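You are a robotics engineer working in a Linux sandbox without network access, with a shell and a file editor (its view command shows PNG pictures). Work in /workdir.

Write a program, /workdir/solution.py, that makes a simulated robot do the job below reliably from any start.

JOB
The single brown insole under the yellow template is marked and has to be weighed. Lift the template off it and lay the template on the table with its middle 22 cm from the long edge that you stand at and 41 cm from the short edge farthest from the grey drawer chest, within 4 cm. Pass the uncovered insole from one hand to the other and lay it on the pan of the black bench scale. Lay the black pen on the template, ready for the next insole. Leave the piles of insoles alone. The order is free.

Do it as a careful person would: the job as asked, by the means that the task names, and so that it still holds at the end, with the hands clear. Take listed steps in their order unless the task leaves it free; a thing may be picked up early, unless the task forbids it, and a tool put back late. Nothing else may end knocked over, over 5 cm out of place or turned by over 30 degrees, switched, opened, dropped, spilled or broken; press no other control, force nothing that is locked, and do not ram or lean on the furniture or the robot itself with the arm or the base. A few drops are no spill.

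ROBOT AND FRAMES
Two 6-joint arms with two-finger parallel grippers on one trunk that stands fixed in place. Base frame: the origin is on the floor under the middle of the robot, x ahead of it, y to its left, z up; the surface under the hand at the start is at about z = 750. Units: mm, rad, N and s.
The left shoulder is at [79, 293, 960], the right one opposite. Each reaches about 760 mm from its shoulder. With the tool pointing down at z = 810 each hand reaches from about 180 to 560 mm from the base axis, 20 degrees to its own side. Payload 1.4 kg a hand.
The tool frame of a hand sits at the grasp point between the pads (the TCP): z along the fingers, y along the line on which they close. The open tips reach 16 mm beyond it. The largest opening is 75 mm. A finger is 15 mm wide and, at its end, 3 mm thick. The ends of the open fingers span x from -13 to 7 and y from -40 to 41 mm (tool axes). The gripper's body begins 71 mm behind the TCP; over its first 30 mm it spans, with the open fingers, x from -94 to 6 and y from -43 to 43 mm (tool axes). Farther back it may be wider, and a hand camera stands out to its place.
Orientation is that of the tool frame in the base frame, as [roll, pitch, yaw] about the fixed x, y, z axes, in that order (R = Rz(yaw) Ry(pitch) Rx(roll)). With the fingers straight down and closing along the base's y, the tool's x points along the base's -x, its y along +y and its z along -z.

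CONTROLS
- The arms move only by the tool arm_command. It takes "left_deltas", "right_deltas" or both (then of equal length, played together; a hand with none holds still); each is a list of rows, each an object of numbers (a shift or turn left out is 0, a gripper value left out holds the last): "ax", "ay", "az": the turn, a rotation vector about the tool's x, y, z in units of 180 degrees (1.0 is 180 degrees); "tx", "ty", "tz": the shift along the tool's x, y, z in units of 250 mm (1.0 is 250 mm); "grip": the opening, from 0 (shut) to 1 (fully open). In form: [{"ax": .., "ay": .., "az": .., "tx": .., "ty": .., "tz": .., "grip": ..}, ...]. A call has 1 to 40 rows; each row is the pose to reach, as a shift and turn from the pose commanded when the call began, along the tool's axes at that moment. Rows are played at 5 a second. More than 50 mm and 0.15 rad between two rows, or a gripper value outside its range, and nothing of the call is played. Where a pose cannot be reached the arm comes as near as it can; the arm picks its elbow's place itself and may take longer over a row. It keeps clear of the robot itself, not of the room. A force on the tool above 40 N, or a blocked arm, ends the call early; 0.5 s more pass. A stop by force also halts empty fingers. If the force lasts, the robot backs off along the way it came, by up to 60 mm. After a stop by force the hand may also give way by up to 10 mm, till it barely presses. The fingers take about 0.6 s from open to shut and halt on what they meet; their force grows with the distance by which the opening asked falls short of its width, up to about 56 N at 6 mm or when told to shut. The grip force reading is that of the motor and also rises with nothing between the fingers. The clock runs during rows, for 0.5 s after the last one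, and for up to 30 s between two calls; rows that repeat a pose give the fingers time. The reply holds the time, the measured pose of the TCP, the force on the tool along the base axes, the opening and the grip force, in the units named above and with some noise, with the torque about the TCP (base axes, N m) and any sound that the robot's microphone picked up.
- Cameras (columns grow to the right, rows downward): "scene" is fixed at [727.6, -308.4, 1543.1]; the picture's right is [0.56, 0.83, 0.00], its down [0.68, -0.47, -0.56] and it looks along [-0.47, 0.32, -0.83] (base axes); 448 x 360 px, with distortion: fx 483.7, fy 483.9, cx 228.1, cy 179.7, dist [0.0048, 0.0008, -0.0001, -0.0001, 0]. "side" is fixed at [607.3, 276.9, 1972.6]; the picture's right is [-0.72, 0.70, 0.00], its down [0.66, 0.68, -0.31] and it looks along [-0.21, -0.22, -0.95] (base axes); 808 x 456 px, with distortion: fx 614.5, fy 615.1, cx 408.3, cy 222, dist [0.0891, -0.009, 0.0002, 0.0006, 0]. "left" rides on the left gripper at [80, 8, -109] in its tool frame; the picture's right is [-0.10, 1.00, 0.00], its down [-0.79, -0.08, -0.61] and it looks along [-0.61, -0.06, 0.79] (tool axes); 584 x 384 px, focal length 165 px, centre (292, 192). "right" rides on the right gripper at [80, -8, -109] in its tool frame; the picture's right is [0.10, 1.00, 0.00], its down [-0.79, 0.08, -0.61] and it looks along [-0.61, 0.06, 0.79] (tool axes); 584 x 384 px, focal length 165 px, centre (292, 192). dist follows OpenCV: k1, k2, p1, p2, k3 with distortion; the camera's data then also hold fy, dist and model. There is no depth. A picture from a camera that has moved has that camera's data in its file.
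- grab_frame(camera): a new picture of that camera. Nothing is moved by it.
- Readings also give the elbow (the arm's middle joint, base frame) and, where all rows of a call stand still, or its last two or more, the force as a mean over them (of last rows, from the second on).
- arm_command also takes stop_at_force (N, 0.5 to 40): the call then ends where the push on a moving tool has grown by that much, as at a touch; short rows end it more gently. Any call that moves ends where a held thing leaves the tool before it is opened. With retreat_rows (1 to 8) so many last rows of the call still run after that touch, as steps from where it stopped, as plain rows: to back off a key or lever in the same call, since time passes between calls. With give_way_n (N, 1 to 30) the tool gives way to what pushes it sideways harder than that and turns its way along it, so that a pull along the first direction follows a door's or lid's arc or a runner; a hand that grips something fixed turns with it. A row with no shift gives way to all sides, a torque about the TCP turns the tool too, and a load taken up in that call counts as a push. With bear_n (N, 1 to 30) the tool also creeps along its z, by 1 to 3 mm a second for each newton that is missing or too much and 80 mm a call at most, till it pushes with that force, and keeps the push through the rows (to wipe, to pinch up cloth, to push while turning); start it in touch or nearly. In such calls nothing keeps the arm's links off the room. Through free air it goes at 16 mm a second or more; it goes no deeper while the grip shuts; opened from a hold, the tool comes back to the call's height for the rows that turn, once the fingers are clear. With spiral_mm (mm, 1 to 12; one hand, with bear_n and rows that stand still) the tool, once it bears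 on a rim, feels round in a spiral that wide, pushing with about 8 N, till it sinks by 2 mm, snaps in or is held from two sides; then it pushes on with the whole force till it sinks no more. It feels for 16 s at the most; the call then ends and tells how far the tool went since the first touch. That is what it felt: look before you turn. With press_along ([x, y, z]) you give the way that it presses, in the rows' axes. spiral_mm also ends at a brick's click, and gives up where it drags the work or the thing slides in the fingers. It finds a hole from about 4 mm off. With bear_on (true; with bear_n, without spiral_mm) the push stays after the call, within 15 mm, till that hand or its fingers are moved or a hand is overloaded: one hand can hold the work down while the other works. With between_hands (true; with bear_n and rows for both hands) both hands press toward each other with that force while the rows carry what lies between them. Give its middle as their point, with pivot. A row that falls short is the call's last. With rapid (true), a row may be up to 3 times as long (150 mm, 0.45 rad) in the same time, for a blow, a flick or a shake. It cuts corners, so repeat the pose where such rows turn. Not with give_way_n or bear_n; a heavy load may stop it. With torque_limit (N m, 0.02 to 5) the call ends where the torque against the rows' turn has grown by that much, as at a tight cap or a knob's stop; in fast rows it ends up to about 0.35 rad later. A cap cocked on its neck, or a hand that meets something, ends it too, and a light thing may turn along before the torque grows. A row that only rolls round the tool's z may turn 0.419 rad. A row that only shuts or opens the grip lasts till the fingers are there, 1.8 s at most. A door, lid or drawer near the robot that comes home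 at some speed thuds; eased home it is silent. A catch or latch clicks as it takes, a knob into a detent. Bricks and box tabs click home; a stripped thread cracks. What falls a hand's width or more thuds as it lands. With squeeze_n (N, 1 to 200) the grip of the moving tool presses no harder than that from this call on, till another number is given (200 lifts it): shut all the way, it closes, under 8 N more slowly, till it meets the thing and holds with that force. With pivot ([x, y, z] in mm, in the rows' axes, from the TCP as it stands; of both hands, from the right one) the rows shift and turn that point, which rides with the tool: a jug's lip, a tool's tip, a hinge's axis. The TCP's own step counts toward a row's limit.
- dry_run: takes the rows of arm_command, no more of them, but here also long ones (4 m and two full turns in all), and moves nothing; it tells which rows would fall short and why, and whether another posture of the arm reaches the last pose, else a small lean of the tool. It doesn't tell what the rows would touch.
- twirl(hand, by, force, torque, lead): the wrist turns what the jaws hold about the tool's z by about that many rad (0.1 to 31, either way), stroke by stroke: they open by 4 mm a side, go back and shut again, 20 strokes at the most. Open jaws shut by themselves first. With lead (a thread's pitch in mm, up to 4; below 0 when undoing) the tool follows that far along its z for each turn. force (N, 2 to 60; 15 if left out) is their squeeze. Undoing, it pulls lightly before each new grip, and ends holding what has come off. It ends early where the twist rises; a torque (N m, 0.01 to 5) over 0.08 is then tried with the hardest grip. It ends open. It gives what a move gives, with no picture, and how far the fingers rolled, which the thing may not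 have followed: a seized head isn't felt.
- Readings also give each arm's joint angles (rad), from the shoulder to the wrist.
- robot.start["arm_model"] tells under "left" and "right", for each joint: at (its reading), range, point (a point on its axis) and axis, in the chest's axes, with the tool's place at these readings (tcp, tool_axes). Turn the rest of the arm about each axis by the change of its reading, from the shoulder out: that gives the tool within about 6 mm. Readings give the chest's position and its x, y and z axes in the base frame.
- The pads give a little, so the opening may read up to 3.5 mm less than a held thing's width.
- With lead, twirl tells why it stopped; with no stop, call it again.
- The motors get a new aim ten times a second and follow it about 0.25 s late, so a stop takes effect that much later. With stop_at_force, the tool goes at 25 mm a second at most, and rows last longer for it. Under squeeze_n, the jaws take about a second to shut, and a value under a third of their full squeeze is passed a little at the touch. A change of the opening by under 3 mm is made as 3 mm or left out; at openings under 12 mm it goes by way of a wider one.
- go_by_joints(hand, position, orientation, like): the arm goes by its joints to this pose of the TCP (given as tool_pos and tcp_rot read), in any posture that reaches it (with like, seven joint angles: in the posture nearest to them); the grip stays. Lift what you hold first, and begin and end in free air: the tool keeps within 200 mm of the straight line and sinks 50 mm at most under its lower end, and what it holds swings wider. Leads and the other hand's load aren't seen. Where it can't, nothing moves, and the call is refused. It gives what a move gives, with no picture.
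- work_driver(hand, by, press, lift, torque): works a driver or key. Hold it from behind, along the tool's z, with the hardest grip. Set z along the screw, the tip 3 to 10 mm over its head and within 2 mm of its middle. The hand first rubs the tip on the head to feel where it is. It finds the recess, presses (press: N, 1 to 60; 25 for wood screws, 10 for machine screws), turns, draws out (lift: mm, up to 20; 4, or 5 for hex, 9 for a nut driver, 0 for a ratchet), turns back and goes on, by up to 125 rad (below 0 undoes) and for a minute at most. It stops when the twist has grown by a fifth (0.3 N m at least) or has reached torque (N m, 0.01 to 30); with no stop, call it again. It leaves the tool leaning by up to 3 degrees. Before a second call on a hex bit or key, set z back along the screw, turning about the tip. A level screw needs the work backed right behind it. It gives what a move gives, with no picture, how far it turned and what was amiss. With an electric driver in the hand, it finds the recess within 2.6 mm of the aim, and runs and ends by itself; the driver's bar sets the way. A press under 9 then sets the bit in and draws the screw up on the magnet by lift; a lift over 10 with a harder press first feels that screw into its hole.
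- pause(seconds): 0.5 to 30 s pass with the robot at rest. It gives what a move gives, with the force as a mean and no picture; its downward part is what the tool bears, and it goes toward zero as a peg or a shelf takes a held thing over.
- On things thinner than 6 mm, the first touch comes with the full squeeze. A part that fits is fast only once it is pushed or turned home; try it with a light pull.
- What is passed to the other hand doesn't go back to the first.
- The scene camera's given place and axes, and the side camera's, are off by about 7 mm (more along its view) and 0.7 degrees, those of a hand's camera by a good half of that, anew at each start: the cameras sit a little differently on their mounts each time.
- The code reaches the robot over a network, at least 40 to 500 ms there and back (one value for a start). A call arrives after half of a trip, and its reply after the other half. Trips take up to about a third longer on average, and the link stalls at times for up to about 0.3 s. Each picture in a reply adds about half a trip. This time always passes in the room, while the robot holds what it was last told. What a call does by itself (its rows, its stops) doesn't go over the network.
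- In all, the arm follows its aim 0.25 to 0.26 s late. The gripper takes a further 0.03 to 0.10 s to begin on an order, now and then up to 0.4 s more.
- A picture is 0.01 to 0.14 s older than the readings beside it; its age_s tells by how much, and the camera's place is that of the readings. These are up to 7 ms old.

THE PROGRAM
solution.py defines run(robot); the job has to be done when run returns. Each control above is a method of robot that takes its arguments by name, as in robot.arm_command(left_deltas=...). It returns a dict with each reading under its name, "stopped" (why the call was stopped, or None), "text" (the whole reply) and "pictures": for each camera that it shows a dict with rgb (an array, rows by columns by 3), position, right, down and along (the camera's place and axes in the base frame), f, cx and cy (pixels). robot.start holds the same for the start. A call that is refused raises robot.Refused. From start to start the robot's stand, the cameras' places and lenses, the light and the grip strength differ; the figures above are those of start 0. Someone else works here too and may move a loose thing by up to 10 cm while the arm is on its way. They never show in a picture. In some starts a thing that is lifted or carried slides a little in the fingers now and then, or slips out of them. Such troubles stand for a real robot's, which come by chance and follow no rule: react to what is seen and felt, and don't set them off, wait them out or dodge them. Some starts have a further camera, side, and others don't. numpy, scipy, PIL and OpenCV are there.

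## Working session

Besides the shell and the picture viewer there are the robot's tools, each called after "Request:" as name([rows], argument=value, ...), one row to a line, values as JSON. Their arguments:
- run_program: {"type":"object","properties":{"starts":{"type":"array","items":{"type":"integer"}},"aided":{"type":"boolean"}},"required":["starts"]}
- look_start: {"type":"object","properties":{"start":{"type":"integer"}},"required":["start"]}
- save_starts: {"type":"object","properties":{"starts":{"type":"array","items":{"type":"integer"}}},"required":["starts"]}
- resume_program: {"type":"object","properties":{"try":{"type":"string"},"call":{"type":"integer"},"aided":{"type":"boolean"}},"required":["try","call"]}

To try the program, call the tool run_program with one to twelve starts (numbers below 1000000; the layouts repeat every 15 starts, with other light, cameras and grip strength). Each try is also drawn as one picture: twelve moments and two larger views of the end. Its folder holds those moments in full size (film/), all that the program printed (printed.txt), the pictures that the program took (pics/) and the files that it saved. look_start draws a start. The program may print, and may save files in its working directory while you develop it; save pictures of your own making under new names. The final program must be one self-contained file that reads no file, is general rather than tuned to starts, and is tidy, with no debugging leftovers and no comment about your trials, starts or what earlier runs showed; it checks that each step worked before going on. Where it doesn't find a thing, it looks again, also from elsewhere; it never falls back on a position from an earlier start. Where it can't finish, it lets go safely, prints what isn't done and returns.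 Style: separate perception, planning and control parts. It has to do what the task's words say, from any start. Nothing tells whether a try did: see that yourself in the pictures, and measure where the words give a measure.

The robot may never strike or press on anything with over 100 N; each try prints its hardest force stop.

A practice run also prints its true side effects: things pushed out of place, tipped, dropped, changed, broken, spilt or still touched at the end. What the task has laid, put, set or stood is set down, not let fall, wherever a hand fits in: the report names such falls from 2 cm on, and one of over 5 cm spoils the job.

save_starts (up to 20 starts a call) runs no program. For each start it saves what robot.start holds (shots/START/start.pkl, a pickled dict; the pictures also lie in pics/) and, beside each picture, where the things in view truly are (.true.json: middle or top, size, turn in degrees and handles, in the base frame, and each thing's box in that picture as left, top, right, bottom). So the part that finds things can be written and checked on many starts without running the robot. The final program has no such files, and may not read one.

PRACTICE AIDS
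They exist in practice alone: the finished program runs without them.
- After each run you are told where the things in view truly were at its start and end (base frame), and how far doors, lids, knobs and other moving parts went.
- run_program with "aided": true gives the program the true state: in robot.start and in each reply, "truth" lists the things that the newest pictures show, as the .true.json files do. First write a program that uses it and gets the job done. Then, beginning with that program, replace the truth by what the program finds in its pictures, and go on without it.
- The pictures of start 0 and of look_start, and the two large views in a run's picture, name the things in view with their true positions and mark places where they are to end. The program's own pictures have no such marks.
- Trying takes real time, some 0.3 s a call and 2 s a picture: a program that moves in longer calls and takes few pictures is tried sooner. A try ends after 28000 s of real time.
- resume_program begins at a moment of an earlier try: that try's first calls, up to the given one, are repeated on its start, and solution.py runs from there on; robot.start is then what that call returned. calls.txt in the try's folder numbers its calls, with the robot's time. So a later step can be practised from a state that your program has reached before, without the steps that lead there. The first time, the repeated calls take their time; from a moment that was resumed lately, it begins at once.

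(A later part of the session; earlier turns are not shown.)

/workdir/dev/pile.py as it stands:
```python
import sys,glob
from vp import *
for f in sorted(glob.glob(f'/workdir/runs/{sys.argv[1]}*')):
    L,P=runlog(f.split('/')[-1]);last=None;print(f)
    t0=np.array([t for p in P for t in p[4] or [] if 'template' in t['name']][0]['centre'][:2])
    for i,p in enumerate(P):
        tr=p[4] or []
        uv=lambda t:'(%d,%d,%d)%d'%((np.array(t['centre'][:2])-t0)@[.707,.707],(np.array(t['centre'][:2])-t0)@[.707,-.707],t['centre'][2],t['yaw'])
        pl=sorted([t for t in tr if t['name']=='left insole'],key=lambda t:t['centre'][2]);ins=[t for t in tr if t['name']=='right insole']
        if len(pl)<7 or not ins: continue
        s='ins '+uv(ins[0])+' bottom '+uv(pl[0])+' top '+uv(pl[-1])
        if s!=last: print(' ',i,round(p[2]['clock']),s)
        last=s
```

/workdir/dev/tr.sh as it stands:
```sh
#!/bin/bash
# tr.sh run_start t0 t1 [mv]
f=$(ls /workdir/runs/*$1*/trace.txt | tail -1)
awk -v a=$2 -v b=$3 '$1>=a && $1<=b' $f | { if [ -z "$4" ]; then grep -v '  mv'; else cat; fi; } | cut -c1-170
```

Request:
run_program(starts=[21,30,24], aided=true)

```text
start 21: the program ran to its end; ended at 139 s after 127 calls; force stops 0; side effects: none; picture: runs/020_start21/film.png
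truly, at the start (base frame, mm): left marking template middle [501.0, 98.0, 759.0], turned -45.0 degrees; table marking spot top [481.0, -85.0, 750.0], turned -135.0 degrees; right insole middle [510.0, 99.0, 756.0], turned -45.0 degrees; bench scale pan top [380.0, -225.0, 768.0], turned -135.0 degrees; pen middle [305.0, -11.0, 755.0], turned -108.0 degrees; bench scale tare button middle [268.0, -190.0, 769.0], slid to -0.0 (shut 0.0, open 2.0); bench scale middle [368.0, -212.0, 759.0], turned -135.0 degrees; paper slip middle [541.0, -272.0, 751.0], its own corners [[532.0, -228.0, 750.0], [497.0, -264.0, 750.0], [549.0, -316.0, 750.0], [585.0, -281.0, 750.0]], 100% lying open; wedge insole middle [643.0, -206.0, 835.0], turned -148.0 degrees; wedge insole middle [636.0, -194.0, 812.0], turned -147.0 degrees; wedge insole middle [645.0, -217.0, 842.0], turned -148.0 degrees; wedge insole middle [642.0, -209.0, 828.0], turned -145.0 degrees; wedge insole middle [642.0, -198.0, 820.0], turned -146.0 degrees; wedge insole middle [632.0, -182.0, 790.0], turned -145.0 degrees; marked left insole middle [273.0, -479.0, 805.0], turned 136.0 degrees; wedge insole middle [638.0, -186.0, 797.0], turned -146.0 degrees
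truly, at the end (base frame, mm): left marking template middle [468.0, -47.0, 755.0], turned -45.0 degrees; table marking spot top [481.0, -85.0, 750.0], turned -135.0 degrees; right insole middle [591.0, 141.0, 756.0], turned -65.0 degrees; bench scale pan top [380.0, -225.0, 768.0], turned -135.0 degrees; pen middle [305.0, -11.0, 755.0], turned -108.0 degrees; marked left insole middle [275.0, -495.0, 824.0], turned 131.0 degrees; marked left insole middle [273.0, -489.0, 818.0], turned 132.0 degrees; marked left insole middle [279.0, -492.0, 812.0], turned 132.0 degrees; marked left insole middle [273.0, -479.0, 805.0], turned 136.0 degrees; marked left insole middle [285.0, -487.0, 799.0], turned 135.0 degrees; marked left insole middle [283.0, -482.0, 793.0], turned 136.0 degrees; marked left insole middle [292.0, -486.0, 787.0], turned 138.0 degrees; marked left insole middle [300.0, -485.0, 781.0], turned 138.0 degrees; marked left insole middle [294.0, -482.0, 775.0], turned 136.0 degrees; marked left insole middle [288.0, -467.0, 768.0], turned 137.0 degrees; marked left insole middle [300.0, -476.0, 761.0], turned 142.0 degrees
truly, parts that move: bench scale tare button slides from 0 (shut) to 2 (open) mm: -0 at the start, -0 to -0 on the way, -0 at the end
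Setback in passing the insole from hand to hand onto the scale: the insole has moved.
Setback in passing the insole from hand to hand onto the scale: the insole has moved.
Setback in passing the insole from hand to hand onto the scale: the insole has moved.
Done: laying the template at its place on the table
NOT done: passing the insole from hand to hand onto the scale
Done: laying the pen on the template

start 30: the program ran to its end; ended at 252 s after 205 calls; force stops 0; side effects: none; picture: runs/020_start30/film.png
truly, at the start (base frame, mm): left marking template middle [501.0, 98.0, 759.0], turned -45.0 degrees; table marking spot top [481.0, -85.0, 750.0], turned -135.0 degrees; right insole middle [510.0, 99.0, 756.0], turned -45.0 degrees; bench scale pan top [380.0, -225.0, 768.0], turned -135.0 degrees; pen middle [305.0, -11.0, 755.0], turned -108.0 degrees; bench scale middle [368.0, -212.0, 759.0], turned -135.0 degrees; bench scale tare button middle [268.0, -190.0, 769.0], slid to -0.0 (shut 0.0, open 2.0); paper slip middle [541.0, -272.0, 751.0], its own corners [[532.0, -228.0, 750.0], [497.0, -264.0, 750.0], [549.0, -316.0, 750.0], [585.0, -281.0, 750.0]], 100% lying open; wedge insole middle [645.0, -217.0, 842.0], turned -148.0 degrees; wedge insole middle [643.0, -206.0, 835.0], turned -148.0 degrees; wedge insole middle [642.0, -209.0, 828.0], turned -145.0 degrees; wedge insole middle [636.0, -194.0, 812.0], turned -147.0 degrees; wedge insole middle [653.0, -229.0, 849.0], turned -150.0 degrees; wedge insole middle [642.0, -198.0, 820.0], turned -146.0 degrees; wedge insole middle [663.0, -246.0, 864.0], turned -152.0 degrees; wedge insole middle [640.0, -194.0, 805.0], turned -143.0 degrees
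truly, at the end (base frame, mm): left marking template middle [468.0, -45.0, 755.0], turned -45.0 degrees; table marking spot top [481.0, -85.0, 750.0], turned -135.0 degrees; right insole middle [603.0, 143.0, 756.0], turned -50.0 degrees; bench scale pan top [380.0, -225.0, 768.0], turned -135.0 degrees; pen middle [305.0, -11.0, 755.0], turned -108.0 degrees; marked left insole middle [275.0, -495.0, 824.0], turned 131.0 degrees; marked left insole middle [273.0, -489.0, 818.0], turned 132.0 degrees; marked left insole middle [279.0, -492.0, 812.0], turned 132.0 degrees; marked left insole middle [273.0, -479.0, 805.0], turned 136.0 degrees; marked left insole middle [285.0, -487.0, 799.0], turned 135.0 degrees; marked left insole middle [283.0, -482.0, 793.0], turned 136.0 degrees; marked left insole middle [292.0, -486.0, 787.0], turned 138.0 degrees; marked left insole middle [300.0, -485.0, 781.0], turned 138.0 degrees; marked left insole middle [294.0, -482.0, 775.0], turned 136.0 degrees; marked left insole middle [288.0, -467.0, 768.0], turned 137.0 degrees; marked left insole middle [300.0, -476.0, 761.0], turned 142.0 degrees
truly, parts that move: bench scale tare button slides from 0 (shut) to 2 (open) mm: -0 at the start, -0 to -0 on the way, -0 at the end
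Setback in passing the insole from hand to hand onto the scale: the insole is not to be seen.
Setback in passing the insole from hand to hand onto the scale: the insole is not to be seen.
Setback in passing the insole from hand to hand onto the scale: the insole is not to be seen.
Done: laying the template at its place on the table
NOT done: passing the insole from hand to hand onto the scale
Done: laying the pen on the template

start 24: the program ran to its end; ended at 309 s after 238 calls; force stops 1, the hardest at 40 N; side effects: none; picture: runs/020_start24/film.png
truly, at the start (base frame, mm): left marking template middle [537.0, 134.0, 759.0], turned -45.0 degrees; table marking spot top [516.0, -49.0, 750.0], turned -135.0 degrees; right insole middle [545.0, 135.0, 756.0], turned -45.0 degrees; bench scale pan top [416.0, -189.0, 768.0], turned -135.0 degrees; pen middle [341.0, 24.0, 755.0], turned -108.0 degrees; bench scale tare button middle [303.0, -155.0, 769.0], slid to -0.0 (shut 0.0, open 2.0); bench scale middle [403.0, -177.0, 759.0], turned -135.0 degrees; marked left insole middle [308.0, -443.0, 805.0], turned 136.0 degrees; marked left insole middle [309.0, -454.0, 818.0], turned 132.0 degrees; marked left insole middle [311.0, -460.0, 824.0], turned 131.0 degrees; marked left insole middle [314.0, -457.0, 812.0], turned 132.0 degrees; marked left insole middle [319.0, -447.0, 793.0], turned 136.0 degrees; marked left insole middle [321.0, -452.0, 799.0], turned 135.0 degrees; marked left insole middle [324.0, -432.0, 768.0], turned 137.0 degrees; marked left insole middle [327.0, -450.0, 787.0], turned 138.0 degrees; marked left insole middle [335.0, -449.0, 781.0], turned 138.0 degrees
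truly, at the end (base frame, mm): left marking template middle [518.0, -15.0, 755.0], turned -46.0 degrees; table marking spot top [516.0, -49.0, 750.0], turned -135.0 degrees; right insole middle [628.0, 119.0, 756.0], turned -47.0 degrees; bench scale pan top [416.0, -189.0, 768.0], turned -135.0 degrees; pen middle [341.0, 24.0, 755.0], turned -108.0 degrees; marked left insole middle [311.0, -460.0, 824.0], turned 131.0 degrees; marked left insole middle [309.0, -454.0, 818.0], turned 132.0 degrees; marked left insole middle [314.0, -457.0, 812.0], turned 132.0 degrees; marked left insole middle [308.0, -443.0, 805.0], turned 136.0 degrees; marked left insole middle [321.0, -452.0, 799.0], turned 135.0 degrees; marked left insole middle [319.0, -447.0, 793.0], turned 136.0 degrees; marked left insole middle [327.0, -450.0, 787.0], turned 138.0 degrees; marked left insole middle [335.0, -449.0, 781.0], turned 138.0 degrees; marked left insole middle [330.0, -446.0, 775.0], turned 136.0 degrees; marked left insole middle [324.0, -432.0, 768.0], turned 137.0 degrees; marked left insole middle [336.0, -441.0, 761.0], turned 142.0 degrees
truly, parts that move: bench scale tare button slides from 0 (shut) to 2 (open) mm: -0 at the start, -0 to -0 on the way, -0 at the end
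Setback in passing the insole from hand to hand onto the scale: the left arm was stopped in row 1 (left hand): the force on the tool passed its limit at 40 N (the readings are from after the stop); the commanded pose is now the measured one.
Done: laying the template at its place on the table
NOT done: passing the insole from hand to hand onto the scale
NOT done: laying the pen on the template
(<class 'KeyError'>, KeyError())
```

```bash
cd /workdir/dev; python3 pile.py 020 | cut -c1-90 | awk 'NR<60'; grep -h "SHOVED\|crowd\|swing\|PRINT S\|plan left -147" ../runs/020_*/trace.txt | cut -c1-150
```

```text
/workdir/runs/020_start21
  4 12 ins (7,5,756)-45 bottom (211,-20,755)-52 top (147,7,791)-45
  9 29 ins (7,5,755)-45 bottom (211,-20,755)-52 top (147,7,791)-45
  10 34 ins (8,5,756)-46 bottom (211,-20,755)-52 top (147,7,791)-45
  21 104 ins (94,33,756)-65 bottom (211,-20,755)-52 top (147,7,791)-45
/workdir/runs/020_start24
  10 50 ins (6,4,755)-45 bottom (210,-19,755)-52 top (146,7,791)-45
  21 139 ins (77,19,756)-53 bottom (210,-19,755)-52 top (146,7,791)-45
  30 203 ins (67,55,756)-63 bottom (210,-19,755)-52 top (149,7,791)-46
  34 250 ins (50,77,756)-47 bottom (210,-19,755)-52 top (158,9,792)-52
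  39 283 ins (51,77,790)-47 bottom (210,-19,755)-52 top (158,9,792)-52
/workdir/runs/020_start30
  4 11 ins (7,5,756)-45 bottom (211,-20,755)-52 top (147,7,791)-45
  9 29 ins (7,5,755)-45 bottom (211,-20,755)-52 top (147,7,791)-45
  10 34 ins (8,5,756)-45 bottom (211,-20,755)-52 top (147,7,791)-45
  20 90 ins (96,16,756)-39 bottom (211,-20,755)-52 top (147,7,791)-45
  25 120 ins (103,40,756)-50 bottom (211,-20,755)-52 top (147,7,791)-45
  87.5 SHOVED 95 15
 103.6 crowd 0.56 0.00 1.0
 103.6 == swing_heel
 103.6 plan left -147 0.0 12 [594.7 138.6 755.5] [  0.    0.  -66.4]
 109.6 PRINT Setback in passing the insole from hand to hand onto the scale: the insole has moved.
 114.1 crowd 0.78 0.00 1.0
 114.1 == swing_heel
 114.1 plan left -147 0.0 12 [593.9 136.  756.1] [  0.    0.  -66.7]
 119.8 PRINT Setback in passing the insole from hand to hand onto the scale: the insole has moved.
 124.6 crowd 0.59 0.00 1.0
 124.6 == swing_heel
 124.6 plan left -147 0.0 12 [593.9 136.4 756. ] [  0.    0.  -66.7]
 129.2 PRINT Setback in passing the insole from hand to hand onto the scale: the insole has moved.
 120.0 SHOVED 75 15
 139.1 crowd 0.57 0.00 1.0
 139.1 == swing_heel
 139.1 plan left -147 0.0 12 [609.  169.7 758.7] [  0.    0.  -51.6]
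 157.3 PRINT Setback in passing the insole from hand to hand onto the scale: the left arm was stopped in row 1 (left hand): the force on the tool pass
 163.5 crowd 0.43 0.00 1.0
 163.5 == swing_heel
 163.5 plan left -147 0.0 12 [615.2 168.7 763.2] [  0.    0.  -51.4]
 205.5 crowd 0.21 0.00 1.0
 205.5 == swing_heel
 205.5 plan left -147 0.0 12 [628.1 137.7 761.6] [  0.    0.  -61.9]
 249.6 crowd 0.00 0.00 0
 249.6 crowd 0.00 0.00 0
  74.8 SHOVED 88 25
  90.3 crowd 0.57 0.00 1.0
  90.3 == swing_heel
  90.3 plan left -147 0.0 12 [582.7 150.4 756.7] [  0.    0.  -40.2]
 160.4 PRINT Setback in passing the insole from hand to hand onto the scale: the insole is not to be seen.
 203.2 PRINT Setback in passing the insole from hand to hand onto the scale: the insole is not to be seen.
 246.3 PRINT Setback in passing the insole from hand to hand onto the scale: the insole is not to be seen.
```

```bash
cd /workdir/dev; ./tr.sh 020_start30 90 122 1 | cut -c1-110; ./tr.sh 020_start24 143 158 1 | cut -c1-110;  ./tr.sh 020_start24 190 204 1 | cut -c1-110
```

```text
  90.3     mv l [562.1 161.2 875.2] err [ 0.9 -0.9  0.2] F [-13.1   2.5  -3.1] o 75.1 0.1   
  90.3   mount 0.93 [-5.4  0.1  0.4]
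  90.3   search 20 insole 0.50 [591.8 140.4] -39;
  90.3   fit 20 insole 0.72 w1.00 [582.7 150.4 756.7] [ -2.   -2.4 -40.2]
  90.3 plan left -77 0.0 42 [582.7 150.4 756.7] [  0.    0.  -40.2]
  90.3 crowd 0.57 0.00 1.0
  90.3 == swing_heel
  90.3 plan left -147 0.0 12 [582.7 150.4 756.7] [  0.    0.  -40.2]
  92.2     mv l [446.2 222.7 827.9] err [-0.6  0.2 -7.1] F [ 0.9  0.2 -0.6] o 34.9 0.1   
  93.2     mv l [448.  222.8 821.9] err [0.9 0.4 0.3] F [-2.   1.5  1.3] o 5.9 0.1   
  94.5     mv l [447.9 221.9 794.1] err [0.4 1.  2.4] F [1.1 0.9 0.6] o 3.4 0.1   
  94.5   fit 21 insole 1.00 w1.00 [578.7 147.1 763.7] [  2.5  -3.1 -40.6]
  94.5  follow insole [-145.4  -26.3   39.3]
  95.5     mv l [442.6 215.5 768.7] err [-0.3  0.4  0.9] F [1.3 1.1 2.8] o 3.4 0.1   
  96.4     mv l [441.9 217.1 768.2] err [-1.8  1.3 -1.1] F [ 4.4 -2.8 -1.6] o 3.4 0.1   
  97.2     mv l [440.8 217.  767.6] err [-4.2  2.1 -3.7] F [-1.5  0.7 -0.2] o 3.4 0.0   
  97.9     mv l [442.3 216.5 768.4] err [-5.3  2.4 -5.5] F [-1.3  0.8 -0.8] o 3.4 0.1   
  98.7     mv l [444.1 216.  769.9] err [-4.6  2.3 -5.7] F [-1.4  0.3 -1.1] o 3.4 0.1   
  98.7   fit 22 insole 1.00 w1.00 [584.2 143.9 758.2] [  5.2  -3.8 -42.5]
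  98.7  follow insole [-150.2  -39.1   25.1]
  99.8     mv l [458.  214.  771.5] err [ 2.2 -0.2  4.4] F [ 2.4 -0.7  1.6] o 3.4 0.1   
 100.6     mv l [448.2 216.6 759.5] err [-0.5 -0.5  2.6] F [-0.2 -0.2  2.1] o 3.4 0.1   
 101.4     mv l [448.3 217.2 759.3] err [-3.  -0.2  0.6] F [-1.4  0.9  1.1] o 3.4 0.1   
 102.2     mv l [450.3 216.8 760. ] err [-3.6 -0.2 -0.7] F [ 0.4 -0.4 -0.3] o 3.4 0.0   
 103.0     mv l [450.5 217.1 760.3] err [-4.   0.1 -1.7] F [-1.4 -0.2 -1.2] o 3.4 0.0   
 103.0   fit 23 insole 1.00 w1.00 [590.8 143.2 751.9] [  8.3  -3.4 -43.3]
 103.0  follow insole [-151.4  -39.2   23.5]
 104.0     mv l [457.2 219.2 756.1] err [-4.9  1.9  0.6] F [-2.9  1.8  2.8] o 3.4 0.1   
 104.9     mv l [459.2 217.3 753.4] err [-4.   1.8  0.1] F [-0.1  0.9  1.8] o 3.4 0.0   
 104.9   fit 24 insole 1.00 w1.00 [592.9 137.7 750.2] [  9.8  -4.6 -45.9]
 104.9  follow insole [-148.6  -37.5   21.9]
 105.8     mv l [459.8 217.1 751.8] err [-3.4  1.6  1. ] F [-1.6  1.9  1. ] o 3.4 0.0   
 106.6     mv l [460.2 216.6 751.1] err [-3.   1.1  2.8] F [-2.8  2.   3.9] o 3.4 0.0   
 107.5     mv l [460.2 216.6 750.9] err [-3.   1.1  5.1] F [-3.3  1.7  4.9] o 3.4 0.1   
 108.3     mv l [460.3 217.  750.7] err [-2.9  1.4  7.4] F [-4.2  0.6  6.2] o 3.4 0.1   
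 109.1     mv l [460.5 217.9 750.4] err [-2.8  2.1  9.5] F [-5.1  0.6  7.6] o 3.4 0.0   
 109.1 touch True [460.5 217.9 750.4]
 111.9     mv l [503.  258.2 752.1] err [-2.  -0.8  0.7] F [-2.  -0.7  1.3] o 3.4 0.0   
 113.1     mv l [511.2 252.  751.7] err [-2.8  2.4  0.3] F [-3.8  3.2  1.2] o 3.4 0.1   
 115.9     mv l [493.9 189.9 752. ] err [-1.5  0.2  0.6] F [-3.1  3.1  1.2] o 3.4 0.1   
 117.3     mv l [476.6 204.4 814.5] err [-3.   0.  -7.4] F [ 1.2 -0.7 -2.7] o 3.4 0.1   
 118.3     mv l [473.3 204.9 851. ] err [-2.9  0.3 -9. ] F [ 1.2 -0.1 -3.2] o 3.4 0.0   
 119.9     mv l [576.4 125.1 873.9] err [ 0.8 -1.4 -1.1] F [-9.8  2.8 -2.2] o 74.9 0.0   
 119.9   mount 0.74 [-5.4  0.1  0.4]
 119.9   search 25 insole 0.44 [611.6 131.4] -51;
 119.9   fit 25 insole 0.55 w1.00 [610.5 135.3 754.2] [  1.8  -0.9 -51.9]
 119.9   fit 25 insole 0.55 w1.00 [611.5 134.4 752.8] [  2.3  -1.  -52. ]
 143.9     mv l [493.5 267.4 830.3] err [4.4 0.8 9.1] F [-2.   1.1  2.2] o 4.0 0.1   
 145.0     mv l [493.2 266.4 796.7] err [3.6 1.3 5.5] F [ 2.  -0.5  2.2] o 4.0 0.1   
 146.1     mv l [490.8 264.5 792.5] err [4.8 0.8 6.8] F [-0.8  0.6  1.6] o 4.0 0.0   
 146.1   fit 22 insole 0.96 w1.00 [608.6 173.4 758.7] [  5.6  -0.6 -52.1]
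 146.1  follow insole [-143.5  -34.3   39.2]
 147.9     mv l [485.8 264.9 766.6] err [ 1.3 -1.3  3.8] F [1.9 0.4 1.4] o 4.0 0.2   
 149.0     mv l [486.5 267.  766.6] err [-1.7 -1.6  0.8] F [ 1.2 -0.6  0.9] o 4.0 0.1   
 150.2     mv l [489.2 267.  769.2] err [-2.  -1.8  0.3] F [-3.9  0.8  0.3] o 4.0 0.0   
 150.2   fit 23 insole 0.94 w1.00 [615.2 172.7 753.5] [  9.8  -1.4 -52.8]
 150.2  follow insole [-150.5  -39.9   26.9]
 151.9     mv l [501.5 268.1 766. ] err [ 2.7 -1.   6.7] F [ 2.9 -0.8  1.3] o 4.0 0.1   
 153.1     mv l [495.8 266.5 758.4] err [ 1.9 -2.   5.4] F [-3.   0.5  2.2] o 4.0 0.1   
 154.2     mv l [495.8 267.4 758.5] err [ 1.1 -2.1  4.2] F [-1.9  1.   1.3] o 4.0 0.1   
 155.3     mv l [497.5 267.3 759.4] err [ 1.9 -2.3  3.9] F [0.3 0.2 0.6] o 4.0 0.1   
 155.3   fit 24 insole 0.94 w1.00 [627.6 164.9 746. ] [ 15.5  -2.8 -54.8]
 155.3  follow insole [-157.5  -40.3   33.3]
 157.3     mv l [505.8 265.8 754.9] err [-3.2  0.6 14.5] F [-0.3 -0.5  1.1] o 3.8 0.0 stopped in row 1 (left h
 157.3 PRINT Setback in passing the insole from hand to hand onto the scale: the left arm was stopped in row 1
 157.3 == recover
 193.0     mv l [554.9 294.4 755.2] err [-3.6 -3.   1.1] F [-7.7 -0.3  4.8] o 3.4 0.1   
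 194.5     mv l [559.7 290.6 756.2] err [-5.9  3.6  2.1] F [-7.2  3.   1.4] o 3.4 0.1   
 197.7     mv l [543.6 234.8 755.8] err [5.8 3.7 1.5] F [ 4.4 -0.5 -0.8] o 3.6 0.1   
 199.4     mv l [531.3 249.9 819.9] err [-0.9 -1.4 -5.9] F [ 6.3 -2.9 -2.3] o 3.4 0.1   
 200.5     mv l [526.6 250.3 852.8] err [-4.4  0.4 -7.1] F [ 0.6 -0.6 -2.2] o 3.4 0.0   
 202.7     mv l [608.3 155.9 875.7] err [-0.2 -0.4  0.6] F [-3.1  0.6 -1. ] o 74.8 0.1   
 202.7   mount 0.78 [-0.8  3.3  1.2]
 202.7   search 30 insole 0.73 [639.5 123.3] -60; 0.45 [745.5 207.3] 123; 0.44 [687.5  35.3] 120;
 202.7   fit 30 insole 0.94 w1.00 [629.5 135.4 761.2] [  0.6  -1.9 -61.5]
```

```bash
cd /workdir/dev; ./tr.sh 020_start21 100 121 | cut -c1-110; python3 vp.py 020_start21 3 1 100 0 520 300 21 22 23; cp out/t.png out/a.png;  python3 vp.py 020_start24 3 1 100 0 520 300 22 23 24; python3 -c "
import cv2,numpy as np
cv2.imwrite('out/t.png',np.vstack([cv2.imread('out/a.png'),cv2.imread('out/t.png')]))"
```

```text
 101.6   mount 0.91 [-0.8 -4.1  0.7]
 101.6   search 20 insole 0.56 [593.  129.2] -66;
 101.6   fit 20 insole 0.67 w1.00 [592.2 133.3 755.9] [ -0.8  -0.4 -66.3]
 103.6   mount 0.87 [-0.8 -4.1  0.5]
 103.6   search 21 insole 0.50 [596.2 131.3] -66; 0.44 [704.2 145.3] 108;
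 103.6   fit 21 insole 0.57 w1.00 [594.7 138.6 755.5] [  0.1  -0.9 -66.4]
 103.6   fit 21 insole 0.43 w1.00 [698.6 152.3 763.5] [  8.5 -10.8 116. ]
 103.6   fit 21 insole 0.58 w1.00 [594.6 138.7 755.5] [  0.   -0.9 -66.4]
 103.6 plan left -77 0.0 42 [594.7 138.6 755.5] [  0.    0.  -66.4]
 103.6 crowd 0.56 0.00 1.0
 103.6 == swing_heel
 103.6 plan left -147 0.0 12 [594.7 138.6 755.5] [  0.    0.  -66.4]
 109.6   fit 22 insole 0.22 w1.00 [562.3 164.9 757.8] [ -3.8   2.9 -84.4]
 109.6 PRINT Setback in passing the insole from hand to hand onto the scale: the insole has moved.
 109.6 == recover
 112.6 == pick_insole
 114.1   mount 0.84 [-0.8 -4.   0.7]
 114.1   search 23 insole 0.51 [596.7 126.6] -66; 0.46 [702.7 144.6] 108;
 114.1   fit 23 insole 0.58 w1.00 [593.9 136.  756.1] [  0.4  -0.7 -66.7]
 114.1   fit 23 insole 0.39 w1.00 [706.3 145.4 755.2] [  9.8  -8.3 112.6]
 114.1   fit 23 insole 0.58 w1.00 [593.9 135.9 756. ] [  0.4  -0.7 -66.7]
 114.1 plan left -77 0.0 42 [593.9 136.  756.1] [  0.    0.  -66.7]
 114.1 crowd 0.78 0.00 1.0
 114.1 == swing_heel
 114.1 plan left -147 0.0 12 [593.9 136.  756.1] [  0.    0.  -66.7]
 119.8   fit 24 insole 0.22 w1.00 [545.4 166.6 761.1] [ -5.3   3.1 -92.6]
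 119.8 PRINT Setback in passing the insole from hand to hand onto the scale: the insole has moved.
 119.8 == recover
```

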